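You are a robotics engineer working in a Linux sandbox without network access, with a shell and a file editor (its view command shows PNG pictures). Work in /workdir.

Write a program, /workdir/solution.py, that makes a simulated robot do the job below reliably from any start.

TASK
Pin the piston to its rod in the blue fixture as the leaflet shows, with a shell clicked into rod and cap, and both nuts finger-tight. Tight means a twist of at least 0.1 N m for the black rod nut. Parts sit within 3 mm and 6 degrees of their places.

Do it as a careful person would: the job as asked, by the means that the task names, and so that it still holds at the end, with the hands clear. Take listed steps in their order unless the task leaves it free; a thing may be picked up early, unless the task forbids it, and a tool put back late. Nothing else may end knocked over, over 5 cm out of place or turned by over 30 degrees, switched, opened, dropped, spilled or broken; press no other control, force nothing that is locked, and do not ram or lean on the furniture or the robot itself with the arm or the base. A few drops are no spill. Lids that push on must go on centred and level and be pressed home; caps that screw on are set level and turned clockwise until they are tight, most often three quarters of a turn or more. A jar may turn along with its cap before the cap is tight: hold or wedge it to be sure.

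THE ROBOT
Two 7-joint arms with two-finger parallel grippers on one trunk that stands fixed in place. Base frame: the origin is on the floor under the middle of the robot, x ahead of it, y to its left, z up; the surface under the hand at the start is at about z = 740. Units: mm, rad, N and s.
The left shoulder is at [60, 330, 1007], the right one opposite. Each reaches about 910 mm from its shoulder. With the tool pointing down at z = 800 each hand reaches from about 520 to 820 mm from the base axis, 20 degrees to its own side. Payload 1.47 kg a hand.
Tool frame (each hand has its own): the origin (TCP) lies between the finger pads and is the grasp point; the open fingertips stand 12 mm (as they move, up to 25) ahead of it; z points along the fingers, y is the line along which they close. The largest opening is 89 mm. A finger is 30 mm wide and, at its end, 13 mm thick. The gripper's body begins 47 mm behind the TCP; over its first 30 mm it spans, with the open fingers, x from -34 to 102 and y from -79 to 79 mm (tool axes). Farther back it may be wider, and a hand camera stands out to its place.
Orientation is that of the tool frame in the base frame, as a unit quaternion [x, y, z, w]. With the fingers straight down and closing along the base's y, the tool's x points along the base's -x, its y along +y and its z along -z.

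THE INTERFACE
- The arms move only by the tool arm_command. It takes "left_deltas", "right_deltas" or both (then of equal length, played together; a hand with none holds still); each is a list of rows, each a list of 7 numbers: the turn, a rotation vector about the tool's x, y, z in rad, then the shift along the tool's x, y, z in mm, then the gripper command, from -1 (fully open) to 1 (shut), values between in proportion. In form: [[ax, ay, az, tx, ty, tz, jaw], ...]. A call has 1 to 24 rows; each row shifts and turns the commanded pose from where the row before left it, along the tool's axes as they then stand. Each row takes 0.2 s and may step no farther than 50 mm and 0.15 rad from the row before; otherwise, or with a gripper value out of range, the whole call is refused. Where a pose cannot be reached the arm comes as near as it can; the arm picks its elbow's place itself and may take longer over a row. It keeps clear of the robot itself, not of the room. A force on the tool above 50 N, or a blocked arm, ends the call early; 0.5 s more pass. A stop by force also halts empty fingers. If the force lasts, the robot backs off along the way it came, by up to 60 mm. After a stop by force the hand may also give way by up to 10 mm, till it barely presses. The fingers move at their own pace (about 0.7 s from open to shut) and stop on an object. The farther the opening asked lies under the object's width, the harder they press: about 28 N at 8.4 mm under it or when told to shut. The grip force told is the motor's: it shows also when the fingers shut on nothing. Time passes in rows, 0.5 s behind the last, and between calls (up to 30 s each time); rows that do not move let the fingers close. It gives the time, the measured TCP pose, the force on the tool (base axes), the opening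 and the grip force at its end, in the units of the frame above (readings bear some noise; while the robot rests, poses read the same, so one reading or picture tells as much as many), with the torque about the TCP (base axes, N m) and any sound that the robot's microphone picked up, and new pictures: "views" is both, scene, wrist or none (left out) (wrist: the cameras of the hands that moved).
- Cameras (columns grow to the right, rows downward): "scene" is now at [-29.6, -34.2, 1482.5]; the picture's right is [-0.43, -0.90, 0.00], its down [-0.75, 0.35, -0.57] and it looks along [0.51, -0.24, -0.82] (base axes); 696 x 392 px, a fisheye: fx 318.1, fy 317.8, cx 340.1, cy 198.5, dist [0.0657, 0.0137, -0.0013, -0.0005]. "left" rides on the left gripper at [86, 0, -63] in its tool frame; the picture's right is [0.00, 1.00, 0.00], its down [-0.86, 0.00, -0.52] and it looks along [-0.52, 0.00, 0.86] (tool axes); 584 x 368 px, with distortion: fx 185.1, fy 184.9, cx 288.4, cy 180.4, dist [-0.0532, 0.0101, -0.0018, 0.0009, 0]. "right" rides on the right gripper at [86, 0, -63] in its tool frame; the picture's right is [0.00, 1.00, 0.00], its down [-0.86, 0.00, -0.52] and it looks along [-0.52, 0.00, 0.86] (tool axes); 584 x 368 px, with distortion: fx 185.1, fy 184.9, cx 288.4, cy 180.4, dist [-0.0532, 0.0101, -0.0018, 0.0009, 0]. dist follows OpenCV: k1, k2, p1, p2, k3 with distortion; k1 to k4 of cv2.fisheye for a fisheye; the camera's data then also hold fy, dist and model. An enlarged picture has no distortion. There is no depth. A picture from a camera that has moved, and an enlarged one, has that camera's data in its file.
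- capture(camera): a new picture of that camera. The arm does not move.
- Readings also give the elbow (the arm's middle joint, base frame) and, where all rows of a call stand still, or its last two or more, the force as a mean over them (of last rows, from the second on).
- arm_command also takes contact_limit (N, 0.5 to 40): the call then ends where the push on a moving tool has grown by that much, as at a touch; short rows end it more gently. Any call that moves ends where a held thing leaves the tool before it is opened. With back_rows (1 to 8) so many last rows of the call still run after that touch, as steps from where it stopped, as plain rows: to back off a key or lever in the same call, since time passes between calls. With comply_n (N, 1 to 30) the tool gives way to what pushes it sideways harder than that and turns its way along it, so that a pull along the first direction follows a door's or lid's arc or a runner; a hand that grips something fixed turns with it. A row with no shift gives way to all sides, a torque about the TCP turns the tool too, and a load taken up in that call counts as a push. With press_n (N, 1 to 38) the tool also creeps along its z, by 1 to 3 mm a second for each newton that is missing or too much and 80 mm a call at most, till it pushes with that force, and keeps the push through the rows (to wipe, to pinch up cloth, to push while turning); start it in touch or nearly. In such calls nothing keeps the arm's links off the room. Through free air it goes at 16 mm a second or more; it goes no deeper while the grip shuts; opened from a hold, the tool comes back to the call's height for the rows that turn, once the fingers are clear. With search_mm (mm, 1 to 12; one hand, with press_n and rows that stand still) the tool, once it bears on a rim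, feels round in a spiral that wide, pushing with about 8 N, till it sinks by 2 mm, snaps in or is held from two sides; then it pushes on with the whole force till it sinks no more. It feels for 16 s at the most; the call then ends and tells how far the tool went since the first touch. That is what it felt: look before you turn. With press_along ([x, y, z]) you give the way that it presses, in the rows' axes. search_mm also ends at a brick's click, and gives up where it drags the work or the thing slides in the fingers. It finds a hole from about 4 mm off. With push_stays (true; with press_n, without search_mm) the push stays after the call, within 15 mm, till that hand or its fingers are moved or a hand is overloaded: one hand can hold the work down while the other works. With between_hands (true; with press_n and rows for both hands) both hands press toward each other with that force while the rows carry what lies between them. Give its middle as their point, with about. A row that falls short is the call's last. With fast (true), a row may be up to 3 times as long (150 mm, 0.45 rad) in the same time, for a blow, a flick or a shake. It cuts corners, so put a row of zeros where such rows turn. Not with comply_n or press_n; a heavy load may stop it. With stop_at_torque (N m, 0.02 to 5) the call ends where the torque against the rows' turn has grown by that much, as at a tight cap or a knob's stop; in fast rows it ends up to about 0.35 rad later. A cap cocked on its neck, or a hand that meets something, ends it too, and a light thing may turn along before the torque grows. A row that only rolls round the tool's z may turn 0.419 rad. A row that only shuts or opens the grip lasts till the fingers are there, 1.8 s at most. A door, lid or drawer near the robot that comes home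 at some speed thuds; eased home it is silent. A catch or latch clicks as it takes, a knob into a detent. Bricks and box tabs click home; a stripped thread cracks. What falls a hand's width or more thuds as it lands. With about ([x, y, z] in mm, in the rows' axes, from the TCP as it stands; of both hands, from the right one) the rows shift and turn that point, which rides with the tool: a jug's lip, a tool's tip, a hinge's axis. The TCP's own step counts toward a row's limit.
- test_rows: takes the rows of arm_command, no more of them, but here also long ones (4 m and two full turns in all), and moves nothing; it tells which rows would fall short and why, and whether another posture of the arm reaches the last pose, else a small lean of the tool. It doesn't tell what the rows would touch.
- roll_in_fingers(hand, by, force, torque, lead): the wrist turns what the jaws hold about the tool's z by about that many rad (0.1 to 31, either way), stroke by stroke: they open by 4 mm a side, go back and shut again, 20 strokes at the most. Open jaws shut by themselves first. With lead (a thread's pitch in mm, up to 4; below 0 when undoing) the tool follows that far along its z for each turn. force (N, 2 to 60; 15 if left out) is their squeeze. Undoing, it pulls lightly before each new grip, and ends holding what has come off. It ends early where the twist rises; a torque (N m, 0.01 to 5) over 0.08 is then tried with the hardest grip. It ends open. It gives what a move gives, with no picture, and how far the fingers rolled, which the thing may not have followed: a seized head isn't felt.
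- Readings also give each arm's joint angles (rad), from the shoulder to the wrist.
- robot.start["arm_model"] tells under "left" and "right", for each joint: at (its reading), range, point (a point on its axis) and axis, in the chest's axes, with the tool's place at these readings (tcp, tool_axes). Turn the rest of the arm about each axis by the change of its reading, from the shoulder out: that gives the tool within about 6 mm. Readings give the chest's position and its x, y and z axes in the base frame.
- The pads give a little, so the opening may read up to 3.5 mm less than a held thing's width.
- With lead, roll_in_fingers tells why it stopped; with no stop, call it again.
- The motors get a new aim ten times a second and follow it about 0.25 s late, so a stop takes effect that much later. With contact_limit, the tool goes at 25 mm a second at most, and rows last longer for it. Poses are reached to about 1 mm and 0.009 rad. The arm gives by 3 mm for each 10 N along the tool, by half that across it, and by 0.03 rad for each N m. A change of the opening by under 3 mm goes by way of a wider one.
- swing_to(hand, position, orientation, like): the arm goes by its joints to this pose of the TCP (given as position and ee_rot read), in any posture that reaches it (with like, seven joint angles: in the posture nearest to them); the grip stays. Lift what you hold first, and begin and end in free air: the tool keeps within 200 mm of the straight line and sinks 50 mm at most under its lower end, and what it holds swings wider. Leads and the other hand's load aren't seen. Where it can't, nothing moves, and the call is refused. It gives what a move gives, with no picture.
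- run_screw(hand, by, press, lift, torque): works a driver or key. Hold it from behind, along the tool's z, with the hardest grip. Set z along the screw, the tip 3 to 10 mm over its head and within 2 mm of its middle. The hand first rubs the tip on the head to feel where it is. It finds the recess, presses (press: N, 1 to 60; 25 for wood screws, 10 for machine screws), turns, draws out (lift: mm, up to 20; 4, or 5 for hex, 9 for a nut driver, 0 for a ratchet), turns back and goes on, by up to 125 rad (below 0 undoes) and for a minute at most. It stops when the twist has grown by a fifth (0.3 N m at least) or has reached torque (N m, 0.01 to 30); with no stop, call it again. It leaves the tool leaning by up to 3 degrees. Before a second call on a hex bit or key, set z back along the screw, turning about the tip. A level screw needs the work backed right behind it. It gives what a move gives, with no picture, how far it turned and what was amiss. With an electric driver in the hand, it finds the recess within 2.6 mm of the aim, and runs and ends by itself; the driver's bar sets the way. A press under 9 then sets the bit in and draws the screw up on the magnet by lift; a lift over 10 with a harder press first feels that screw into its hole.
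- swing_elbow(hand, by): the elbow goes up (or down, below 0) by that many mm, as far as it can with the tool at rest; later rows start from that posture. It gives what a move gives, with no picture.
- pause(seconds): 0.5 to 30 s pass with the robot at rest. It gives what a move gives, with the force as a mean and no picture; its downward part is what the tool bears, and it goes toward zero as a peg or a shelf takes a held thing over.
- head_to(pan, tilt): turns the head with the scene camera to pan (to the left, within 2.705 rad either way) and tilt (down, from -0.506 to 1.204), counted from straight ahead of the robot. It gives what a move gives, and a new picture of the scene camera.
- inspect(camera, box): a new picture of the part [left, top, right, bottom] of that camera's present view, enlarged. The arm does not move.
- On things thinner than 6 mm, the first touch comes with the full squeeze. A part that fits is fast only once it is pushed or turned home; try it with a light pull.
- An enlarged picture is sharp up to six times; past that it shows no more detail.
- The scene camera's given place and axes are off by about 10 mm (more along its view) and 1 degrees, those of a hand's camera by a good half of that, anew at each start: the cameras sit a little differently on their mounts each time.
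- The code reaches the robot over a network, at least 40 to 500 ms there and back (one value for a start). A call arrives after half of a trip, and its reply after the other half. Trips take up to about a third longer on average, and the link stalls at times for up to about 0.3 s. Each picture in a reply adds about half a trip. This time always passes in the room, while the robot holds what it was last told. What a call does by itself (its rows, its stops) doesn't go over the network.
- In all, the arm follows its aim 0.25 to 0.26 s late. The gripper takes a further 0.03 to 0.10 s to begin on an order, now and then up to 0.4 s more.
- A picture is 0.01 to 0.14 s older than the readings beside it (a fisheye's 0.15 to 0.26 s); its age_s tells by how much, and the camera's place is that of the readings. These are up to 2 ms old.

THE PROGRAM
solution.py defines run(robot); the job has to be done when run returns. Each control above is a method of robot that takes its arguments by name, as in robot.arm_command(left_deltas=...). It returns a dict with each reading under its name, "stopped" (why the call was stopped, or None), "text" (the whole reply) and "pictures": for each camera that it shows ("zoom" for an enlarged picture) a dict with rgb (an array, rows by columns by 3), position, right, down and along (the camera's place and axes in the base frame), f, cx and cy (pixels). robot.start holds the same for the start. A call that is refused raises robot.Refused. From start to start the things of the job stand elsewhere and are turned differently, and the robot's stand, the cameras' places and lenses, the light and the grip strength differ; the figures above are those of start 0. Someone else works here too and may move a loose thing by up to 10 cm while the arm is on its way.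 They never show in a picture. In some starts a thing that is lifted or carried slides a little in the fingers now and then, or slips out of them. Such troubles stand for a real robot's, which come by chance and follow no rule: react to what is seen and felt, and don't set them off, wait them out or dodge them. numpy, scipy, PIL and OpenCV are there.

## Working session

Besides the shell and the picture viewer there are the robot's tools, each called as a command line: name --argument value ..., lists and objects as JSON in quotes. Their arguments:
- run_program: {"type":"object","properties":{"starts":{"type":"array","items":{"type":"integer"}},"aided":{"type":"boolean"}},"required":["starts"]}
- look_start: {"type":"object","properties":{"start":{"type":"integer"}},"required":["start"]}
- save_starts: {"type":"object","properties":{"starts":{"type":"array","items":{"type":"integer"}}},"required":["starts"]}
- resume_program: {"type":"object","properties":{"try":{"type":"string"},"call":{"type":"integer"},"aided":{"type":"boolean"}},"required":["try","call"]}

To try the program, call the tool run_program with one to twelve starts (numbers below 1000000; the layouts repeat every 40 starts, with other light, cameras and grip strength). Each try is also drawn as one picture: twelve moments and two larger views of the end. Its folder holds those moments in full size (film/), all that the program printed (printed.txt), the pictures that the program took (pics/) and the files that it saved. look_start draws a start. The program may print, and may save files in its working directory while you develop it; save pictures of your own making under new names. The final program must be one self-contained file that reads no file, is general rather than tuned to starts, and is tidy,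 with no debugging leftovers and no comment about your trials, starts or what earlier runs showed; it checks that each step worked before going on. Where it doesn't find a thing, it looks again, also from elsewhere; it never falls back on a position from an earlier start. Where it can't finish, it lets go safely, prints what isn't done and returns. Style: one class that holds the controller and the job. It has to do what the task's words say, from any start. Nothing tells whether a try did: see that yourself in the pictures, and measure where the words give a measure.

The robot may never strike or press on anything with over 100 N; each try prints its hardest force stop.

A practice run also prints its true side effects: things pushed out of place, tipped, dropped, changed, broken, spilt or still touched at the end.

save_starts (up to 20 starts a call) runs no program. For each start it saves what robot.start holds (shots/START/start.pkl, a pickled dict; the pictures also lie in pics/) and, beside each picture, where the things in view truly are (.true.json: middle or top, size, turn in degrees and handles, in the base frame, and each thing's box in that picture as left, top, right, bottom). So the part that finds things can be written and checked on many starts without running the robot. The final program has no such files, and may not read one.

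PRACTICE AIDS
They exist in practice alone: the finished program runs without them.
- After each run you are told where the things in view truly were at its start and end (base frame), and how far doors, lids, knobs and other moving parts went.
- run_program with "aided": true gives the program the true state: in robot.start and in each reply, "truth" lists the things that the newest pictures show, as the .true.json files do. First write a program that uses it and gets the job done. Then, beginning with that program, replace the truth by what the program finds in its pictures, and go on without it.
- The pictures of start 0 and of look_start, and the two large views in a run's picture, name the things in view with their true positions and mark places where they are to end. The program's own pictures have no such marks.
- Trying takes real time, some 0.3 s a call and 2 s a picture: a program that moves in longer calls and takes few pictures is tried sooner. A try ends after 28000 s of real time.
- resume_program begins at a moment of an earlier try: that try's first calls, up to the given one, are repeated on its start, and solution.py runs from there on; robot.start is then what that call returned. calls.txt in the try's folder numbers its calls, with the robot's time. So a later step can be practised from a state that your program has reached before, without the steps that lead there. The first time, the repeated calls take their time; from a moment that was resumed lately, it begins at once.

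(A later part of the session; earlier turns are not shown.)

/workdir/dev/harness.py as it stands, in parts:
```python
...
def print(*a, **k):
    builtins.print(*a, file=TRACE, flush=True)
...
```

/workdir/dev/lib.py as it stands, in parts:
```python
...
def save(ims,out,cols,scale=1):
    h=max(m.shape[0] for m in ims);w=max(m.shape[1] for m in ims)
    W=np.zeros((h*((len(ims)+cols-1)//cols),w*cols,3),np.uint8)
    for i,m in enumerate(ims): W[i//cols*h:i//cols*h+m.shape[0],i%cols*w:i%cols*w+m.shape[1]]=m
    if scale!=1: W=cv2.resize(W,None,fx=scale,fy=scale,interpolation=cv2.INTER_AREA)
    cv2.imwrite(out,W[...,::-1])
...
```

```bash
cd /workdir && grep -l "215, 15, 200" runs/*/solution.py
```

```text
runs/037_start100/solution.py
```

```bash
cd /workdir && ls runs/037_start100/pics | tail -12; python3 - <<'E'
from PIL import Image
import glob
f=sorted(glob.glob('/workdir/runs/037_start100/pics/*zoom*.png'))[-6:]
ims=[Image.open(x).convert('RGB') for x in f]
print([i.size for i in ims])
W=max(i.width for i in ims);H=max(i.height for i in ims)
o=Image.new('RGB',(3*W,2*H))
for k,i in enumerate(ims): o.paste(i,((2-k//2)*W,(1-k%2)*H))
o.thumbnail((1800,1800)); o.save('/tmp/leaf.png'); print(o.size)
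E
```

```text
053_zoom.json
053_zoom.png
054_zoom.json
054_zoom.png
055_zoom.json
055_zoom.png
056_zoom.json
056_zoom.png
057_zoom.json
057_zoom.png
058_zoom.json
058_zoom.png
[(584, 372), (584, 372), (584, 372), (584, 372), (584, 372), (584, 372)]
(1752, 744)
```

View /tmp/leaf.png

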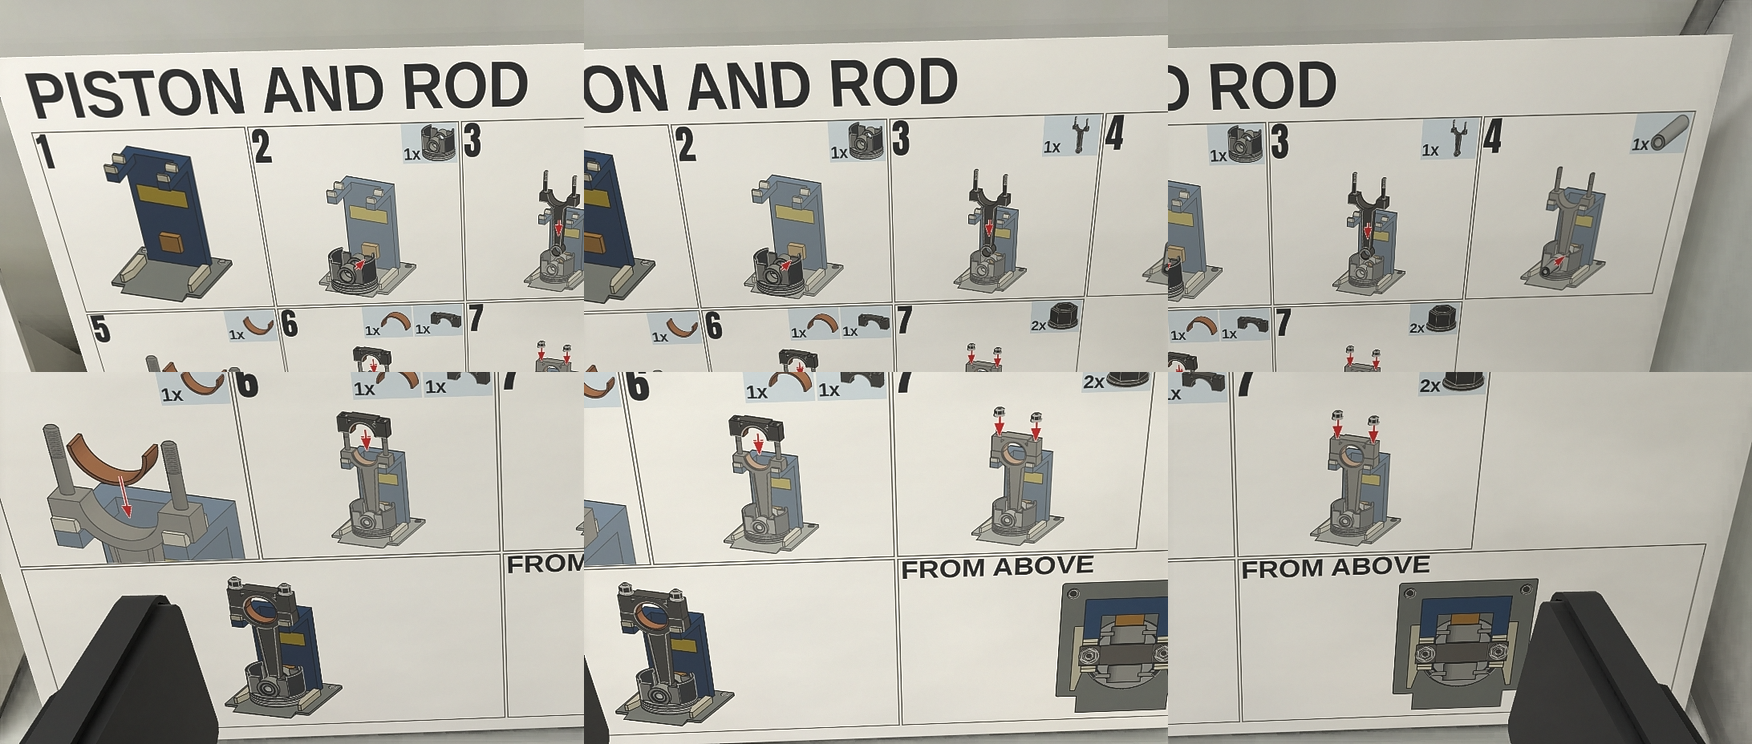

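```bash
cd /workdir && grep -m3 "roll_in" runs/042_start152/calls.txt | cut -c1-400; tail -5 runs/042_start152/calls.txt | cut -c1-300; for d in runs/042_start*; do echo "$d roll: $(grep -c roll_in $d/calls.txt) click: $(grep -ci click $d/calls.txt) thud: $(grep -ci thud $d/calls.txt) left: $(grep -ci 'left the tool' $d/calls.txt)"; done
python3 - <<'E'
from PIL import Image, ImageDraw
import glob
o=Image.new('RGB',(4*440,3*330))
for k,d in enumerate(sorted(glob.glob('/workdir/runs/042_start*'))):
    f=sorted(glob.glob(d+'/pics/*zoom*.png'),key=lambda s:int(s.split('/')[-1].split('_')[0]))
    i=Image.open(f[-1]).convert('RGB'); i.thumbnail((440,330)); ImageDraw.Draw(i).text((4,4),d[-3:],fill=(255,255,0)); o.paste(i,((k%4)*440,(k//4)*330))
o.save('/tmp/v.png')
E
```

```text
559 781.2 s roll_in_fingers
561 844.0 s roll_in_fingers
563 863.1 s roll_in_fingers
625 1093.6 s roll_in_fingers
626 1094.9 s arm_command
627 1096.3 s arm_command
628 1096.4 s inspect
629 1099.6 s arm_command
runs/042_start144 roll: 7 click: 0 thud: 0 left: 0
runs/042_start145 roll: 7 click: 0 thud: 0 left: 0
runs/042_start146 roll: 7 click: 0 thud: 0 left: 0
runs/042_start147 roll: 7 click: 0 thud: 0 left: 0
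runs/042_start148 roll: 7 click: 0 thud: 0 left: 0
runs/042_start149 roll: 7 click: 0 thud: 0 left: 0
runs/042_start150 roll: 7 click: 0 thud: 0 left: 0
runs/042_start151 roll: 8 click: 0 thud: 0 left: 0
runs/042_start152 roll: 7 click: 0 thud: 0 left: 0
runs/042_start153 roll: 10 click: 0 thud: 0 left: 0
runs/042_start154 roll: 9 click: 0 thud: 0 left: 0
runs/042_start155 roll: 7 click: 0 thud: 0 left: 0
```

View /tmp/v.png

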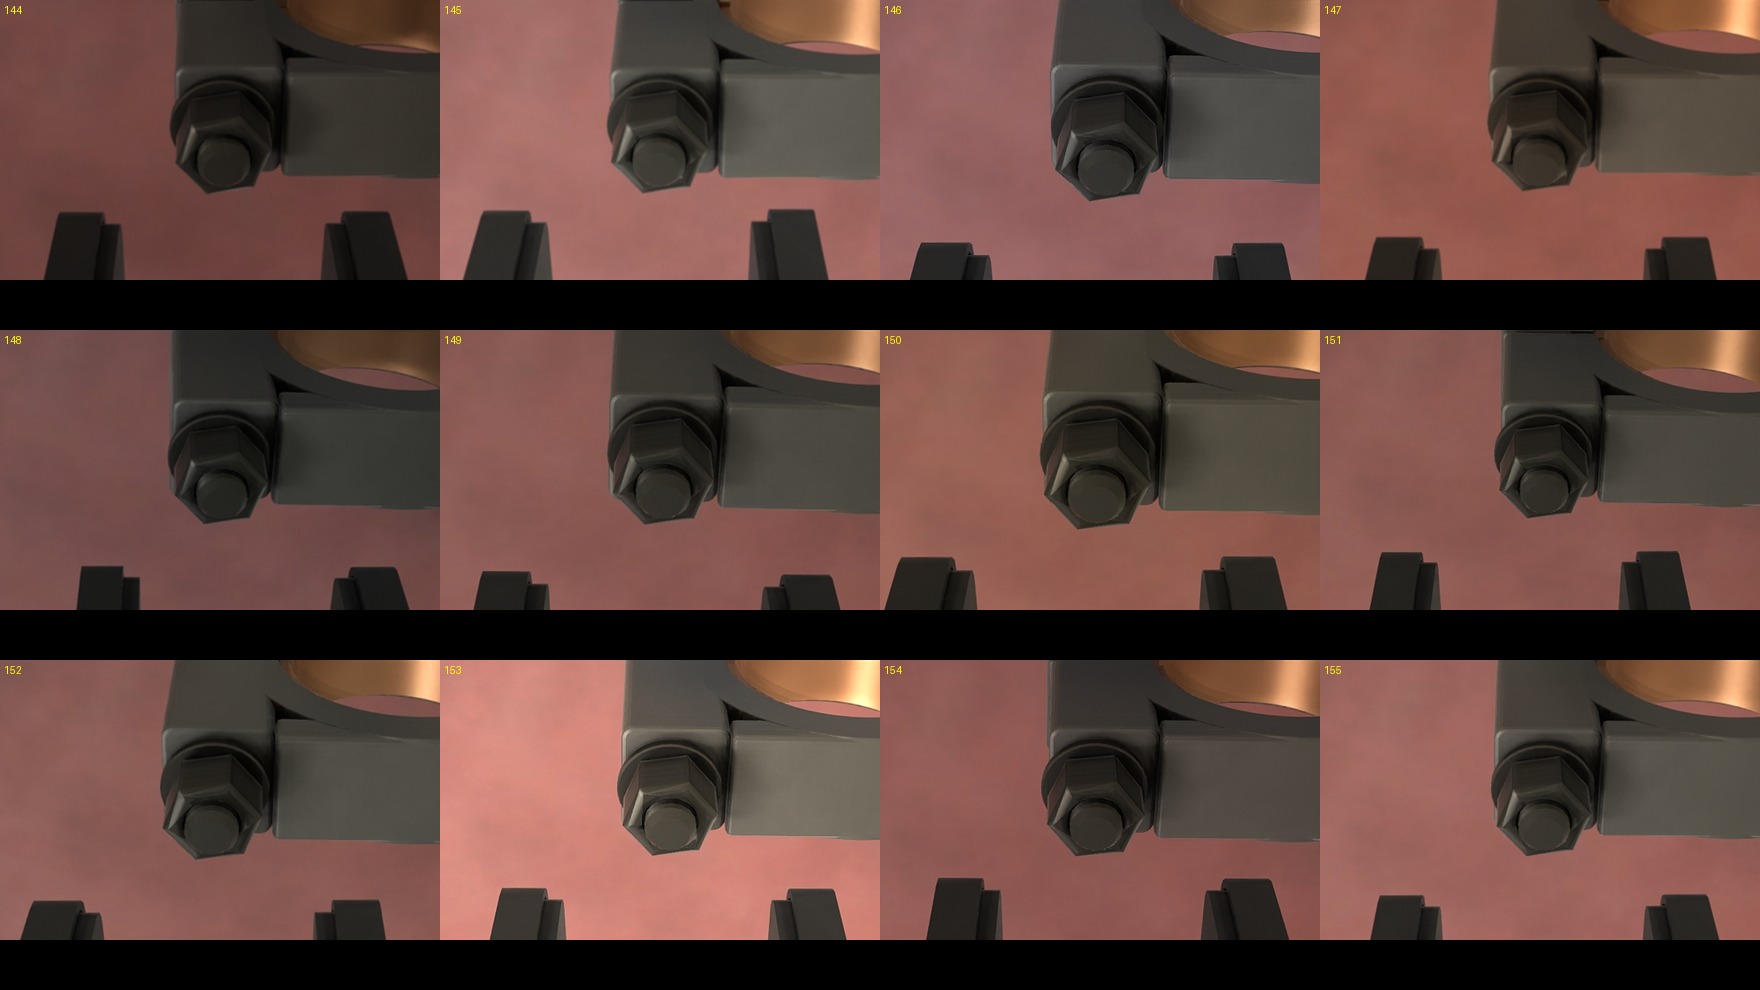

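```bash
cd /workdir && grep -n "too close" -B22 -A12 src/e_job.py | sed -n 1,140p; cat dev/h3.py | head -60; cat dev/sheet.py
```

```text
165-    def furniture(self):
166-        return [(SURROUNDINGS, self.bench), (FIXTURE.boxes, self.bench), (PIN_HOLDER.boxes, self.bench @ HOLDER),
167-                (ROBOT_ITSELF, np.eye(4))]
168-
169-    def obstacles(self, without=(), aloft=False):
170-        """All that the hand must keep clear of; aloft, or before a survey, that is all low on the table."""
171-        parts = [(part.kind.boxes, part.pose) for part in self.parts
172-                 if part.pose is not None and part is not self.held and part not in without]
173-        return gather(self.furniture() + parts + [(LITTER, self.bench)] * (aloft or not self.surveyed))
174-
175-    def hand_and_load(self):
176-        load = [(self.held.kind.boxes, self.held.in_hand)] if self.held else []
177-        return gather([(hand_boxes(round(self.gap())), np.eye(4)), *load])
178-
179-    def link_room(self, joints):
180-        return ease(self.arm, joints, self.obstacles())[0]
181-
182-    def safe_rows(self, way):
183-        """Makes sure that no link would touch anything along a way; tells for how many rows the posture is certain."""
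184-        track = follow(self.arm, self.joints()[None], way[None])[0][0]
185-        room, swerve = self.link_room(track), abs(track - track[0])[:, :5:2].max(1)
186-        if room.min() < min(room[0] - 0.1, TOUCHING):
187:            raise RuntimeError('the arm would come too close to something')
188-        return max(1, np.argmax(np.r_[swerve[1:] > 0.6, True]))
189-
190-    def in_free_air(self, poses, margin):
191-        """Whether the hand and its load are clear of everything, and the load is over the table's free part."""
192-        free = clearance(poses, self.hand_and_load(), self.obstacles(aloft=True), far=margin + 1) > margin
193-        x, y, _ = np.moveaxis(apply(inv(self.bench), poses[..., :3, 3]), -1, 0)
194-        return free & (x > MAT[0] + 15) & (y < MAT[3] + 15) if self.held else free
195-
196-    def gateways(self, pose, joints, margin):
197-        """Places in free air to which straight ways lead from a pose, with their joint angles and distances."""
198-        lengths, fixed = np.arange(0, 241, 10), self.obstacles()
199-        righting = np.cross(pose[:3, Z], (0, 0, -1)) / 150
exec(open('/workdir/dev/h2.py').read().split("if __name__")[0])
def load_plain(run):
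    d='/workdir/runs/'+run
    fs=sorted(glob.glob(d+'/pics/*_zoom.png'),key=lambda f:int(f.split('/')[-1].split('_')[0]))
    ins=[int(l.split()[0]) for l in open(d+'/calls.txt') if l.split()[3]=='inspect']
    return {n:dict(json.load(open(f[:-3]+'json')),rgb=cv2.imread(f)[...,::-1].copy()) for n,f in zip(ins,fs)}
def recal(P,bench):
    C=np.eye(4); S=[]; F=[]; ns=list(P)
    for n in ns[:5]:
        v=make_view(P[n],C,89); sc=[(finger_shapes(89).whole,v.tool)]
        pose,_=slide(v,FIXTURE.shape,bench,35,sc)
        r=fit([v],FIXTURE.shape,pose,(15,15,15,2,2,2),lambda _:sc,basis=pose,reaches=(5,3.5,2.5,1.6,1,0.7))
        S.append((v,r)); C,bench,m=solve_camera(S,F,bench)
    return C,bench,m
def groups(P):
    out={}; ns=sorted(P); i=0
    while i<len(ns):
        if all(ns[i]+k in P for k in range(5)): out[ns[i]]=ns[i:i+5]; i+=5
        else: i+=1
    return out
if __name__=='__main__':
    P=load_plain('040_start130'); C,bench,m=recal(P,shift(700,-272,TABLE)); print(deg6(C),deg6(bench),m)
    G=groups(P); print(list(G))
    V={n:join_views([make_view(P[k],C,89) for k in g]) for n,g in G.items() if n<100 or 750<n<800}
    pickle.dump((C,bench,V),open('/tmp/c130.pkl','wb'))
import sys,glob,cv2,numpy as np,os
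run,a,b=sys.argv[1],int(sys.argv[2]),int(sys.argv[3])
fs=sorted(glob.glob(f'/workdir/runs/{run}/pics/*_zoom.png'))
calls=[l.split() for l in open(f'/workdir/runs/{run}/calls.txt')]
ins=[int(c[0]) for c in calls if c[3]=='inspect']
assert len(ins)==len(fs),(len(ins),len(fs))
S=set(ins); ims=[]
for n,f in zip(ins,fs):
    run5=sum(all(k+j in S for j in range(5)) for k in range(n-4,n+1))
    if a<=n<=b and not run5:
        im=cv2.imread(f); h,w=im.shape[:2]; s=300/max(h,w); im=cv2.resize(im,None,fx=s,fy=s,interpolation=cv2.INTER_AREA)
        c=np.zeros((300,300,3),np.uint8); c[:im.shape[0],:im.shape[1]]=im[:300,:300]
        cv2.putText(c,str(n),(4,20),0,0.7,(0,255,255),2); ims.append(c)
while len(ims)%5: ims.append(ims[0]*0)
cv2.imwrite('/tmp/v.png',np.vstack([np.hstack(ims[i:i+5]) for i in range(0,len(ims),5)]))
```

```bash
cd /workdir && cat src/f_handling.py
```

```text
    # ------------------------------------------------------------ choosing grips

    @staticmethod
    def cramp(ways, gaps, fixed, least):
        """The cost of the hand's nearness to things along each way, at its opening; infinite where it would touch."""
        cost = np.full(len(ways), np.inf)
        table, others = (Record(pose=fixed.pose[some], half=fixed.half[some]) for some in (np.s_[:1], np.s_[1:]))
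        for gap in np.unique(gaps):
            hand, left = hand_boxes(gap), np.flatnonzero(gaps == gap)
            left = left[clearance(ways[left], hand, table, far=2).min(1) > least]
            left = left[clearance(ways[left, 0], hand, others, far=2) > least]
            if len(left):
                room = clearance(densify(ways[left], 14), hand, others, far=10).min(1)
                cost[left] = np.where(room > least, 3 * (1 - room / 10) ** 2, np.inf)
        return cost

    def options(self, part, paths, grips, picking=False, ignoring=(), least=1.0, near=None):
        """For each path and each grip, the cheapest way of the tool, with its cost and its first joint angles.

        A path leads the part from free air to where it rests; for picking it is run backward. Postures are
        preferred that lie near the given joint angles, a set for each grip, or else near the present ones.
        """
        fixed = self.obstacles(without=[part, *ignoring])
        holds = part.kind.symmetry @ np.array([grip.pose for grip in grips])[:, None]
        ways = paths[:, None, None, ::-1] @ holds[:, :, None]
        shape, ways = ways.shape[:3], ways.reshape(-1, *paths.shape[1:])
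        ways = np.concatenate([ways[:, :1] @ shift(z=-STANDOFF), ways], 1)
        cost, widths, openings = (np.broadcast_to(column[:, None], shape).flatten() for column in
                                  np.array([(grip.cost, grip.width, grip.opening) for grip in grips]).T)
        cost += self.cramp(ways[:, 1::-1], openings, fixed, least)
        good = np.isfinite(cost)
        cost[good] += self.cramp(ways[good, 1:], widths[good], fixed, least)
        good, joints = np.isfinite(cost), np.zeros((len(ways), 7))
        ways = ways if picking else ways[:, ::-1]
        near = np.broadcast_to(self.joints() if near is None else near[:, None], (*shape, 7)).reshape(-1, 7)
        if good.any():
            effort, joints[good] = best_postures(self.arm, ways[good], fixed, near[good], 0.05 * least)
            cost[good] += effort
        best = cost.reshape(shape).argmin(2) + np.arange(0, len(ways), shape[2]).reshape(shape[:2])
        return Record(cost=cost[best], ways=ways[best], joints=joints[best])

    def picks(self, part, ignoring=(), near=None):
        """The options for lifting a part from where it lies, one for each of its grips."""
        return self.options(part, lowering(part.pose[None]), part.kind.grips, True, ignoring, near=near)

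    def free_spots(self, part, for_long=False):
        """Places on the mat where the part can be laid down with room for the hand, the best first."""
        spots = apply(self.bench, [(x, y, 20) for x in range(-230, 41, 15) for y in range(-140, 181, 15)])
        fixed = gather([(self.obstacles(without=[part]), np.eye(4))] + [(LANE, self.bench)] * for_long)
        room = point_distance(spots, Record(pose=fixed.pose[1:], half=fixed.half[1:])).min(1)
        merit = np.minimum(room, part.kind.size / 2 + 45) - 0.08 * norm(spots - (480, -270, TABLE), axis=1)
        for _ in range(4):
            spot = spots[merit.argmax()]
            merit[norm(spots - spot, axis=1) < 60] = -np.inf
            yield frame((*spot[:2], self.bench[Z, 3]))

    def layings(self, part, spot, rests):
        """Paths that lay the part down at the spot, clear of other things."""
        kind = part.kind
        poses = np.array([spot @ turn(Z, yaw) @ shift(*-apply(rest, kind.middle)[:2]) @ rest
                          for rest in rests for yaw in headings(kind, rest, 30)])
        poses = poses[clearance(shift(z=12) @ poses, kind.boxes, self.obstacles(without=[part])) > 10]
        return lowering(poses)

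    def regrip_places(self, part):
        """Sets of paths that put the part down for another grip; for the pin, its own holder comes first."""
        if part is self.pin:
            yield lowering((self.bench @ PIN_REST)[None])
        yield from filter(len, (self.layings(part, spot, part.kind.rests) for spot in self.free_spots(part)))

    def plan(self, part, paths, grips, ignoring=()):
        """How to pick the part up, and where to lay it down first if that grip is not among those that serve a path."""
        every = part.kind.grips
        puts = self.options(part, paths, every, False, ignoring)
        direct = np.where([grips in (None, grip.name) for grip in every], puts.cost.min(0), np.inf)
        postures = puts.joints[puts.cost.argmin(0), range(len(every))]
        picks = self.picks(part, ignoring, np.where(np.isfinite(direct)[:, None], postures, self.joints()))
        if np.isinf(picks.cost).all() or np.isinf(direct).all():
            return None
        total, laying = picks.cost[0] + direct, None
        for layings in self.regrip_places(part) if total.min() > 14 else ():
            there, ahead = self.options(part, layings, every).cost, direct
            for _ in range(2):
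                onward = there + (there + ahead).min(1, keepdims=True) + 3
                ahead = np.minimum(direct, onward.min(0))
            totals = picks.cost + onward
            if totals.min() < total.min():
                total, laying = totals.min(0), layings[totals.min(1).argmin()]
            if total.min() < 22:
                break
        best = total.argmin()
        if np.isinf(total[best]):
            return None
        return Record(cost=total[best], grip=every[best], way=picks.ways[0, best], joints=picks.joints[0, best],
                      laying=laying, put=puts.ways[puts.cost[:, best].argmin(), best])

    def in_the_way(self, part, paths, grips):
        """The loose part that most hinders bringing this one along a path; None if no loose part is to blame."""
        loose = [other for other in self.loose() if other is not part]
        plan = self.plan(part, paths, grips, loose)
        if not plan or not loose:
            return None
        poses = np.concatenate([densify(way[None], 15)[0] for way in (plan.way, plan.put)])
        hand = hand_boxes(plan.grip.opening)
        return min(loose, key=lambda other: clearance(poses, hand, gather([(other.kind.boxes, other.pose)])).min())

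    # ------------------------------------------------------------ handling parts

    def aim(self, pose):
        """Where the tool must be for the held part to have this pose."""
        return pose @ inv(self.held.in_hand)

    def load(self):
        """Where the held part is."""
        return self.tool() @ self.held.in_hand

    def locate(self, part, spread, within=8, share=0.55):
        """Brings the pose of a part that is not in the hand up to date."""
        seen = self.measure(part, spread)
        if seen.share < share or offset(seen.pose, part.pose)[0] > within:
            if part.name == 'nut':  # from afar its wrong pose might pass again
                part.pose = None
            raise RuntimeError(f'the {part.name} is not where it should be')
        part.pose = seen.pose

    def grasp(self, part, grip):
        """Goes in from the standoff and shuts the fingers on the part."""
        aim = part.pose @ grip.pose
        self.way_out = [aim @ shift(z=-STANDOFF)]
        self.glide(aim @ shift(z=-35))
        if self.feel(aim @ shift(z=-3), 5, step=5) or self.feel(aim, 5):
            if offset(self.tool(), aim)[0] > 3:
                raise RuntimeError(f'the fingers met something on their way to the {part.name}')
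            self.move(shift(z=1) @ self.aimed)
        self.set_gap(0)
        if not -4.5 < self.gap() - grip.width < 3:
            self.set_gap(grip.opening)
            raise RuntimeError(f'the fingers missed the {part.name}')
        error = untwist(inv(self.tool()) @ aim) * (1, 0, 1, 0, 1, 0)
        self.held, self.grip, part.in_hand, self.way_out = part, grip, twist(error) @ inv(grip.pose), []

    def pick(self, part, plan):
        """Takes a close look at the part, grips it and lifts it."""
        part.pose, self.grip = plan.way[1] @ inv(plan.grip.pose), plan.grip
        self.set_gap(plan.grip.opening)
        self.travel(plan.way[0], plan.joints)
        self.locate(part, ON_TABLE)
        self.grasp(part, plan.grip)
        self.move(*self.aimed @ inv(plan.way[1]) @ plan.way[2:], step=15)
        self.check_load()

    def take_back(self, part, path, grips):
        """Draws a part that does not sit right out of its place, along the path by which it came."""
        offered = [grip for grip in part.kind.grips if grips in (None, grip.name)]
        picks = self.options(part, np.array([[*path[:-1], part.pose]]), offered, picking=True)
        best = picks.cost.argmin()
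        if np.isinf(picks.cost[0, best]):
            raise RuntimeError(f'the fingers cannot get at the {part.name}')
        self.pick(part, Record(grip=offered[best], way=picks.ways[0, best], joints=picks.joints[0, best]))

    def approach(self, part, path, grips):
        """Brings the empty hand to the start of a part's path with the easiest of the grips, and gives that grip."""
        ways = self.options(part, np.array([path]), grips)
        best = ways.cost.argmin()
        if np.isinf(ways.cost[0, best]):
            raise RuntimeError(f'the fingers cannot get at the {part.name}')
        start = ways.ways[0, best, 0]
        self.set_gap(grips[best].opening)
        self.travel(start, ways.joints[0, best])
        self.way_out = [start]
        return inv(path[0]) @ start

    def distrust_grip(self):
        """Makes the grip that was last chosen, and those like it, less likely to be chosen again."""
        for kind in {id(part.kind): part.kind for part in self.parts}.values():
            if any(grip is self.grip for grip in kind.grips):
                for grip in kind.grips:
                    grip.cost += 1.5 * any(offset(grip.pose, like)[1] < 12 for like in kind.symmetry @ self.grip.pose)

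    def check_load(self):
        """Measures how the part lies in the hand; gives how far (mm, degrees) that is from what was thought."""
        part, before = self.held, self.held.in_hand
        near = [turn(Y, angle) for angle in (0, -4, 4, -9, 9)]
        seen = self.measure(part, IN_HAND, near)
        if seen.share < 0.65:
            far = [frame(depth * CAMERA[:3, Z]) @ turn(Y, angle)
                   for depth in range(-16, 41, 8) for angle in range(-90, 91, 10)]
            part.in_hand = self.measure(part, IN_HAND, far, reach=40).in_hand
            seen = max(seen, self.measure(part, IN_HAND, near), key=lambda result: result.share)
        part.in_hand = seen.in_hand if seen.share > 0.5 else before
        if seen.share <= 0.5:
            raise RuntimeError(f'the {part.name} does not show in the hand')
        return offset(before, part.in_hand)

    def carry(self, paths):
        """Carries the held part to the start of the easiest of the paths, and gives that path."""
        part = self.held
        for _ in range(3):
            grip = Record(**{**vars(self.grip), 'pose': inv(part.in_hand), 'cost': 0.0})
            puts = self.options(part, paths, [grip], least=-1)
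            best = puts.cost.argmin()
            if np.isinf(puts.cost[best]):
                break
            part.in_hand = inv(puts.ways[best, 0, 0]) @ paths[best, 0]
            self.travel(puts.ways[best, 0, 0], puts.joints[best, 0])
            if max(self.check_load()) < 3:
                self.way_out = [self.aim(pose) for pose in paths[best, -2::-1]]
                return paths[best]
        raise RuntimeError(f'the {part.name} lies badly in the hand')

    def check_grip(self):
        """Makes sure that the held part has not slid so far that it could not be worked with."""
        holds = self.held.kind.symmetry @ self.grip.pose
        distance, angle = min((offset(inv(self.held.in_hand), hold) for hold in holds), key=sum)
        if distance > 7 or angle > 35:
            raise RuntimeError(f'the {self.held.name} has slid in the fingers')

    def release(self):
        self.held.pose, self.held = self.load(), None
        self.way_out = [self.aimed @ shift(z=-STANDOFF)]
        self.set_gap(self.grip.opening)

    def back_off(self):
        way, self.way_out = self.way_out, []
        if way:
            self.move(*way, step=15)

    def set_down(self, paths):
        part, place = self.held, self.carry(paths)[-1]
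        if self.feel(self.aim(shift(z=6) @ place), 5, step=5):
            raise RuntimeError(f'something lies where the {part.name} was to be laid')
        self.feel(self.aim(shift(z=-4) @ place), 2, step=1)
        self.release()
        part.pose = place
        self.back_off()

    def bring(self, part, paths, grips=None, nested=False):
        """Gets the part into the hand with a grip that serves one of the paths, regripping on the table as needed.

        Tells whether there was a way to. When nested, no further part is moved out of the way.
        """
        for _ in range(6):
            if part.pose is None:
                raise RuntimeError(f'the {part.name} is not to be seen')
            plan = self.plan(part, paths, grips)
            if plan:
                self.pick(part, plan)
                if plan.laying is None:
                    return True
                self.set_down(plan.laying[None])
            elif right_side_up(part.kind, part.pose) or not self.tip_over(part):
                other = None if nested else self.in_the_way(part, paths, grips)
                if not (other and self.clear_away(other) or part.pose is not None and self.shove(part)):
                    return False
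            self.survey()
        return False

    def clear_away(self, part, nested=True):
        """Lays the part, right side up, where there is room; tells whether there was a way to."""
        spots = self.free_spots(part, for_long=True)
        paths = next(filter(len, (self.layings(part, spot, part.kind.rests[:1]) for spot in spots)), None)
        if paths is None or not self.bring(part, paths, nested=nested):
            return False
        self.set_down(paths)
        return True

    def tip_over(self, part):
        """Lets go of a fallen part just above the table, as nearly right side up as the hand can hold it."""
        kind, spot = part.kind, next(self.free_spots(part))
        picks = self.picks(part)
        usable = np.flatnonzero(np.isfinite(picks.cost[0]))
        for lean, height in ((0, 7), (25, 7), (40, 7), (25, 14), (40, 14), (55, 7), (55, 14), (100, 7), (100, 14)):
            rests = [resting(kind.shape, turn(axis, lean) @ kind.rests[0], height) for axis in (X, Y)]
            paths = self.layings(part, spot, rests)
            if len(usable) and len(paths):
                cost = picks.cost[0, usable] + self.options(part, paths, [kind.grips[i] for i in usable]).cost.min(0)
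                best = usable[cost.argmin()]
                if np.isfinite(cost.min()):
                    plan = Record(grip=kind.grips[best], way=picks.ways[0, best], joints=picks.joints[0, best])
                    self.pick(part, plan)
                    self.set_down(paths)
                    return True
        return False

    def shoves(self, part, draws):
        """Ways in which the shut fingertips come down beside a part and push it, with their costs and faults.

        A draw holds the course, the hand's azimuth, tilt and lean, the push's height and length, and where it starts
        behind and beside the part's middle. The fault tells by how much a way misses the part, lacks room or fails
        to bring the part nearer to the open.
        """
        fixed, body, hand = self.obstacles(without=[part]), gather([(part.kind.boxes, part.pose)]), hand_boxes(0)
        middle, starts, moves, misses = apply(part.pose, part.kind.middle), [], [], []
        skin = apply(part.pose, strewn(part.kind.shape, 250, self.random)[0])
        tips = blocks([block(-14, 14, -6, 6, fingertip(0) - 40, fingertip(0) - 1)])
        for course, *lean, height, length, back, aside in draws:
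            lane = shift(*middle[:2], TABLE + height) @ turn(Z, course)
            starts.append(on_tiptoe(apply(lane, (-back, aside, 0)), *lean))
            moves.append([frame(far * lane[:3, X]) for far in (20, length - 15, length)])
            met = apply(inv(starts[-1]), skin - np.outer((10, 17, 24), lane[:3, X])[:, None])
            gaps = point_distance(met, tips).min((0, 2))
            across = (skin[gaps == gaps.min()] - middle) @ lane[:3, Y]
            misses.append((gaps.min(), max(across.min(), -across.max(), -3)))
        starts, moves, (miss, off_centre) = np.array(starts), np.array(moves), np.transpose(misses)
        ends = moves[:, 2] @ starts
        ways = np.stack([starts @ shift(z=-STANDOFF), starts, ends, ends @ shift(z=-STANDOFF)], 1)
        places = np.vstack([middle, middle + moves[:, 1, :3, 3]])
        crowding = np.maximum(90 - point_distance(places, fixed), 0).sum(1)
        plight = 0.2 * norm(places - apply(self.bench, OVER_MAT), axis=1) + 0.04 * crowding
        lacks = (miss, 2 + plight[1:] - plight[0],
                 2 - clearance(densify(ways[:, :2], 16), hand, body, far=2).min(1),
                 2 - clearance(shift(z=5) @ moves[:, :2] @ part.pose, part.kind.boxes, fixed, far=2).min(1),
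                 1.5 - clearance(densify(ways, 35), hand, fixed, far=2).min(1))
        return ways, plight[1:] + 40 * off_centre / part.kind.size, np.maximum(lacks, 0).sum(0)

    def sound_shoves(self, part):
        """Faultless shoves and their costs, found by varying the best of many chance draws again and again."""
        size, fixed, found = part.kind.size, self.obstacles(without=[part]), []
        low, high = np.array([(-180, -180, -30, -30, 3.5, 35, 10, -0.4 * size),
                              (180, 180, 45, 30, 7, 70, size / 2 + 22, 0.4 * size)])
        draws = self.random.uniform(low, high, (3000, 8))
        for spread in np.geomspace(0.1, 0.02, 8):
            ways, cost, fault = self.shoves(part, draws)
            some = np.argsort(cost + 3 * fault)[:200]
            joints, reached = postures(self.arm, ways[some, 1])
            margin = np.where(reached, ease(self.arm, joints, fixed).min(0), -1).max(1)
            fault = fault[some] + 50 * np.maximum(0.15 - margin, 0)
            found.append((ways[some[fault == 0]], cost[some[fault == 0]]))
            draws = np.repeat(draws[some[np.argsort(cost[some] + 3 * fault)[:40]]], 20, axis=0)
            draws += self.random.normal(0, spread, draws.shape) * (high - low) * (self.random.random(draws.shape) < 0.6)
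            draws[:, 2:] = draws.clip(low, high)[:, 2:]
        return map(np.concatenate, zip(*found))

    def shove(self, part):
        """Pushes a part that cannot be gripped where it lies into the open, if there is a way to."""
        (ways, cost), fixed = self.sound_shoves(part), self.obstacles(without=[part])
        if len(ways):
            effort, joints = best_postures(self.arm, ways, fixed, self.joints())
            cost = cost + effort + self.cramp(ways, np.zeros(len(ways)), fixed, 1)
        if not np.isfinite(cost).any():
            return False
        above, start, end, _ = ways[cost.argmin()]
        self.set_gap(0)
        self.travel(above, joints[cost.argmin()])
        self.way_out = [above]
        self.glide(start @ shift(z=-35))
        if not self.feel(start, 4, step=4):
            self.feel(end, 15, step=4)
        self.way_out = [self.aimed @ shift(z=-STANDOFF)]
        self.back_off()
        return True

    def set_down_by_touch(self):
        """Lowers a part whose pose in the hand is not known onto a free spot, and lets go where it touches."""
        part, spot = self.held, next(self.free_spots(self.held))
        poses = np.array([shift(z=part.kind.size + 40) @ spot @ hand_axes(azimuth, tilt)
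                          for azimuth in range(0, 360, 30) for tilt in (0, 20)])
        ways = np.stack([poses, shift(z=-part.kind.size) @ poses], 1)
        cost, joints = best_postures(self.arm, ways, self.obstacles(), self.joints())
        above = poses[cost.argmin()]
        self.travel(above, joints[cost.argmin()])
        self.feel(shift(z=-part.kind.size - 12) @ above, 3, step=4)
        self.release()
        part.pose, self.surveyed, self.way_out = None, False, [above]
        self.back_off()

    def recover(self):
        """Frees the hand after a step has gone wrong; what it still holds is laid down."""
        part, self.held = self.held, None
        if part:
            self.set_gap(0)
            if self.gap() > 2:
                self.held, part.place = part, None
                if self.gap() < self.grip.width - 4.5:
                    self.grip = Record(**{**vars(self.grip), 'width': self.gap() + 1})
            elif not part.place:
                part.pose, self.surveyed = None, False
        self.back_off()
        if self.held:
            try:
                self.check_load()
                spots = self.free_spots(part)
                self.set_down(np.concatenate([self.layings(part, spot, part.kind.rests) for spot in spots]))
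            except RuntimeError:
                if not self.held or self.gap() < self.grip.width - 4.5:
                    raise
                self.back_off()
                self.set_down_by_touch()
```

```bash
cd /workdir && sed -n 38,164p src/e_job.py; sed -n 196,334p src/e_job.py
```

```text
class PistonJob:
    """Drives the right arm through the leaflet's steps. Whatever goes wrong in a step raises RuntimeError."""

    def __init__(self, robot):
        self.robot, self.reply = robot, robot.start
        self.arm = make_arm(robot.start)
        self.lens = robot.start['pictures']['right']
        self.mount = CAMERA             # from the tool to the camera's given pose
        self.correction = np.eye(4)     # from the camera's given pose to its true one
        self.biases = []                # from the tool's reading to its pose in each picture
        self.aimed = self.tool()        # where the tool comes to rest under the present command
        self.jaw = -1.0
        self.way_out = []               # poses by which the hand leaves the work that it is at
        self.bench = None               # pose of the fixture
        self.surveyed = False           # whether all that lies on the table is known
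        self.backgrounds = {}           # how the bench looked from each lookout at first, without the parts
        self.held = self.grip = None
        self.snapped = False
        self.mishaps = 0                # in the present step
        self.random = np.random.default_rng(0)
        kinds = dict(piston=piston_kind(), rod=rod_kind(), pin=pin_kind(), cap=cap_kind(), shell=shell_kind(),
                     nut=nut_kind())
        self.parts = [Record(number=number, name=name, kind=kinds[name], pose=None, in_hand=None, place=None)
                      for number, name in enumerate(('piston', 'rod', 'cap', 'pin', 'shell', 'shell', 'nut', 'nut'))]
        self.piston, self.rod, self.cap, self.pin = self.parts[:4]

    # ------------------------------------------------------------ controller

    def call(self, control, **arguments):
        reply = getattr(self.robot, control)(**arguments)
        self.reply = {**self.reply, **reply}
        self.snapped |= 'snap' in reply['text']
        return reply

    def act(self, control, **arguments):
        """Moves the robot and watches the load; tells why the move was stopped, if it was."""
        reply = self.call(control, **arguments)
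        self.aimed = self.tool()
        if self.held and (self.gap() < self.grip.width - 5 or 'left the tool' in reply['text']
                          or 'thud' in reply['text']):
            raise RuntimeError(f'the {self.held.name} has slipped')
        return reply['stopped']

    def reading(self, hand='right'):
        return frame(self.reply[f'{hand}_position'], Rotation.from_quat(self.reply[f'{hand}_ee_rot']).as_matrix())

    def bias(self):
        return np.median(self.biases or [np.zeros(6)], 0)

    def tool(self):
        return compound(self.bias(), self.reading())

    def joints(self):
        return np.array(self.reply['right_joint angles'])

    def gap(self):
        return float(np.clip(self.reply['right_finger_gap'], 0, WIDEST))

    def send(self, rows, hand='right', **options):
        for first in range(0, len(rows), 24):
            stopped = self.act('arm_command', **{f'{hand}_deltas': rows[first:first + 24]}, **options)
            if stopped:
                return stopped
        return None

    def go(self, corners, step, **options):
        """Goes straight from corner to corner. After slow moves the reading's scatter is averaged out."""
        way, stopped = densify(np.array([[self.aimed, *corners]]), step, 0.13)[0], None
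        while len(way) > 1 and not stopped:
            count = len(way) if self.bench is None else self.safe_rows(way)
            stopped, way = self.send(rows_along(way[:count + 1], self.jaw), **options), way[count:]
        error = untwist(inv(corners[-1]) @ self.tool())
        if not stopped and step < 6 and norm(error[:3]) < 1.6:
            self.aimed = corners[-1] @ twist(0.4 * error)
        return stopped

    def move(self, *corners, step=40):
        """Goes through the corners and makes sure of arriving."""
        for _ in range(2):
            stopped = self.go(corners, step)
            distance, angle = offset(self.tool(), corners[-1])
            if stopped or distance > 25:
                raise RuntimeError(f'a move ended {distance:.0f} mm short ({stopped})')
            if distance < 5 and angle < 2:
                return
            corners = corners[-1:]
        raise RuntimeError('the arm does not reach its aim')

    def glide(self, target):
        """Goes straight to a target, the last bit in short legs that take out the arm's lag."""
        way = densify(np.array([[self.aimed, target]]), 1)[0]
        for short, step in ((7, 12), (3.5, 4), (0, 4)):
            if short == 0 or len(way) > short + 2:
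                self.move(way[-1 - int(short)], step=step)

    def feel(self, target, limit, step=1.5):
        """Goes gently toward the target; tells whether a touch ended the move."""
        return bool(self.go([target], step, contact_limit=limit))

    def press(self, direction, force, seconds, **options):
        along = (np.array(direction, float) @ self.tool()[:3, :3]).tolist()
        self.send([[0, 0, 0, 0, 0, 0, self.jaw]] * round(5 * seconds), press_n=force, press_along=along, **options)

    def set_gap(self, gap):
        self.jaw, aimed = float(np.clip(1 - 2 * gap / WIDEST, -1, 1)), self.aimed
        self.send([[0, 0, 0, 0, 0, 0, self.jaw]])
        if offset(aimed, self.aimed)[0] < 1.6:
            self.aimed = aimed

    def swing(self, *postures):
        """Goes by the joints through the postures, in pieces so short that the robot cannot choose another way."""
        for start, end in zip([self.joints(), *postures], postures):
            change = abs((end - start) * (1, 1, 1, 1, 1, 1, 0.6)).max()
            for joints in np.linspace(start, end, int(change / 0.3 + 0.75) + 1)[1:]:
                before, pose = self.tool(), forward(self.arm, joints[None])[0][0]
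                try:
                    stopped = self.act('swing_to', hand='right', position=pose[:3, 3].tolist(), like=joints.tolist(),
                                       orientation=Rotation.from_matrix(pose[:3, :3]).as_quat().tolist())
                except self.robot.Refused:
                    stopped = self.go([pose], 20)
                if stopped or abs(self.joints() - joints).max() > 1.2 or self.link_room(self.joints()) < TOUCHING:
                    self.way_out = [before]
                    raise RuntimeError(f'a swing went astray ({stopped})')

    # ------------------------------------------------------------ finding a way

    def gateways(self, pose, joints, margin):
        """Places in free air to which straight ways lead from a pose, with their joint angles and distances."""
        lengths, fixed = np.arange(0, 241, 10), self.obstacles()
        righting = np.cross(pose[:3, Z], (0, 0, -1)) / 150
        steps = [np.r_[direction, 0, 0, 0] for direction in (-pose[:3, Z], *WAYS_UP)]
        steps += [np.r_[direction, righting] for direction in WAYS_UP[:3]]
        ways = np.array([[compound(length * step, pose) for length in lengths] for step in steps])
        track, kept = follow(self.arm, np.tile(joints, (len(ways), 1)), ways)
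        margins, room = ease(self.arm, track, fixed), clearance(ways, self.hand_and_load(), fixed, far=6)
        kept &= (margins > np.minimum(margins[..., :1].T, (0, 0, AGILE / 2)).T - 0.1).all(0) & (room > room[:, :1] - 2)
        free = np.logical_and.accumulate(kept, 1) & (margins[:2].min(0) > 0) & self.in_free_air(ways, margin + 4)
        free &= np.cumsum(free, 1) % 5 == 1
        free[1:, 0] = False
        return ways[free], track[free], lengths[free.nonzero()[1]]

    def passable(self, tracks, margin):
        """Which of these dense tracks of joint angles the arm can run through with its load."""
        good = ease(self.arm, tracks, self.obstacles())[:2].min((0, 2)) > 0
        for some in (np.s_[3::6], np.s_[:]):
            if good.any():
                tools = forward(self.arm, tracks[good, some].reshape(-1, 7))[0]
                good[good] = self.in_free_air(tools, margin).reshape(good.sum(), -1).all(1)
        return good

    def swingable(self, corners, margin):
        """Which of these series of postures the arm can swing through."""
        return self.passable(filled_in(corners), margin)

    def crossable(self, outs, ins, starts, ends, margin):
        """Between which pairs of poses straight rows lead from the one posture to the other."""
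        tracks, kept = follow(self.arm, starts, densify(np.stack([outs, ins], 1), 15, 0.08))
        agility = ease(self.arm, tracks, self.obstacles())[2]
        kept &= agility > np.minimum(agility[:, [0, -1]].min(1, keepdims=True), AGILE) - 0.1
        good = np.flatnonzero(kept.all(1) & (abs(tracks[:, -1] - ends).max(1) < 0.2))
        return good[self.passable(tracks[good], margin)] if len(good) else good

    def hazard(self, corners):
        """The length of each series of postures; with a load, weighted by how far it would fall or go astray."""
        tracks = filled_in(corners, 18)
        steps = norm(np.diff(tracks, axis=1), axis=2)
        if self.held:
            loads = inv(self.bench) @ forward(self.arm, tracks[:, 1:].reshape(-1, 7))[0] @ self.held.in_hand
            x, y, z = (loads[:, :3] @ np.r_[self.held.kind.middle, 1]).T
            steps *= (z + 2 * np.hypot(x - x.clip(-210, -50), y - y.clip(-60, 120))).reshape(steps.shape) ** 2
        return steps.sum(1)

    def detour(self, start, end, inward, margin):
        """Postures through which the arm can swing from start to end in a roundabout way; None if none are found."""
        first, last = forward(self.arm, np.array([start, end]))[0][:, :3, 3]
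        found = []
        for spread in (0.15, 0.4, 0.8, 0.4):
            shares, pulls = self.random.uniform((0.2, 0), (0.8, 1.5), (120, 1, 2)).transpose(2, 0, 1)
            vias = start + shares * (end - start) + self.random.normal(0, spread, (120, 7))
            aims = forward(self.arm, vias)[0]
            aims[:, :3, 3] = first + shares * (last - first) + pulls * inward + self.random.normal(0, 70, (120, 3))
            vias = pursue(self.arm, vias, aims, 4)[0]
            vias = vias[ease(self.arm, vias, self.obstacles()).min(0) > 0.3]
            near, far = (vias[self.swingable(np.stack([joints + 0 * vias, vias], 1), margin)]
                         for joints in (start, end)) if len(vias) else ((), ())
            series = np.array([(start, one, other, end) for one in near[:30] for other in far[:30]])
            if len(series):
                series = series[np.argsort(self.hazard(series))[:60]]
                found += list(series[self.swingable(series, margin)][:1])
            if found and not self.held:
                break
        return found[self.hazard(np.array(found)).argmin()] if found else None

    def tightened(self, corners, margin):
        """Bends a series of postures bit by bit to lessen its hazard for the load."""
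        if not self.held:
            return corners
        corners = filled_in(corners[None], 6)[0]
        shares = np.linspace(0, 1, len(corners))[:, None]
        for spread in np.geomspace(0.25, 0.05, 30):
            peaks, widths = self.random.uniform((0, 0.1), (1, 0.5), (200, 1, 1, 2)).transpose(3, 0, 1, 2)
            bumps = np.exp(-((shares - peaks) / widths) ** 2) * (shares % 1 > 0)
            trials = corners + bumps * self.random.normal(0, spread, (200, 1, 7))
            trials[0] = corners
            order = np.argsort(self.hazard(trials))
            trials = trials[order[:order.argmin() + 1][:50:3]]
            corners = next(iter(trials[self.swingable(trials, margin)]), corners)
        return corners

    def route(self, target, joints, margin):
        """A way to the target: the gateways out and in, and the postures between them unless rows lead across."""
        outs, starts, away = self.gateways(self.tool(), self.joints(), margin)
        ins, ends, back = self.gateways(target, joints, margin)
        length = away[:, None] + 0.5 * norm(outs[:, None, :3, 3] - ins[:, :3, 3], axis=2) + back
        pairs = np.array(np.unravel_index(np.argsort(length, axis=None), length.shape))
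        point = apply(self.held.in_hand, self.held.kind.middle) if self.held else np.zeros(3)
        inward = apply(self.bench, OVER_MAT) - (self.tool() + target)[:3, 3] / 2
        for rank, bow in enumerate([*BOWS, None] if self.held else [None, *BOWS]):
            for first in range(0, min(length.size, 160), 20):
                i, j = pairs[:, first:first + 20]
                for k in self.crossable(outs[i], ins[j], starts[i], ends[j], margin) if rank == 0 else ():
                    return outs[i[k]], ins[j[k]], []
                series = np.stack([starts[i], ends[j]], 1) if bow is None else bent_swings(
                    self.arm, starts[i], ends[j], point, bow[0] * inward + (0, 0, bow[1]))
                for k in np.flatnonzero(self.swingable(series, margin)):
                    return outs[i[k]], ins[j[k]], self.tightened(series[k], margin) if rank else series[k]
        for i, j in pairs.T[:length.size // 2 + 1:length.size // 10 + 1]:
            corners = self.detour(starts[i], ends[j], inward, margin)
            if corners is not None:
                return outs[i], ins[j], self.tightened(corners, margin)
        return None

    def seek_room(self):
        """Takes that one of many short steps, drawn by chance, which leaves the arm and the hand the most room."""
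        pose, fixed = self.tool(), self.obstacles()
        steps = self.random.normal((0, 0, 15, 0, 0, 0), (25, 25, 25, 0.12, 0.12, 0.12), (300, 6))
        ways = np.array([[compound(share * step, pose) for share in np.linspace(0, 1, 9)] for step in steps])
        track, kept = follow(self.arm, np.tile(self.joints(), (len(ways), 1)), ways)
        margins = np.array([*ease(self.arm, track, fixed), clearance(ways, self.hand_and_load(), fixed, far=30) / 30])
        good = (kept & (margins > np.minimum(margins[..., :1], 0.3) - 0.07).all(0)).all(1)
        if good.any():
            merit = np.minimum(margins[:, good, -1], 1).sum(0) - norm(steps[good, :3], axis=1) / 300
            self.move(ways[good][merit.argmax(), -1], step=15)

    def travel(self, target, joints):
        """Brings the hand through free air to the target, arriving in the given posture."""
        step = 25 if self.held else 40
        for margin in (14, 14, 10, 10, 6):
            found = self.route(target, joints, margin)
            if not found:
                self.seek_room()
                continue
            out, gateway, postures = found
            if not len(postures):
                self.move(out, gateway, target, step=step)
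                return
            if offset(self.tool(), out)[0] > 4:
                self.move(out, step=step)
            self.swing(*postures)
            if max(offset(self.tool(), target)) > 4:
                self.move(target, step=step)
            return
        raise RuntimeError('no clear way leads there')

    # ------------------------------------------------------------ looking
```

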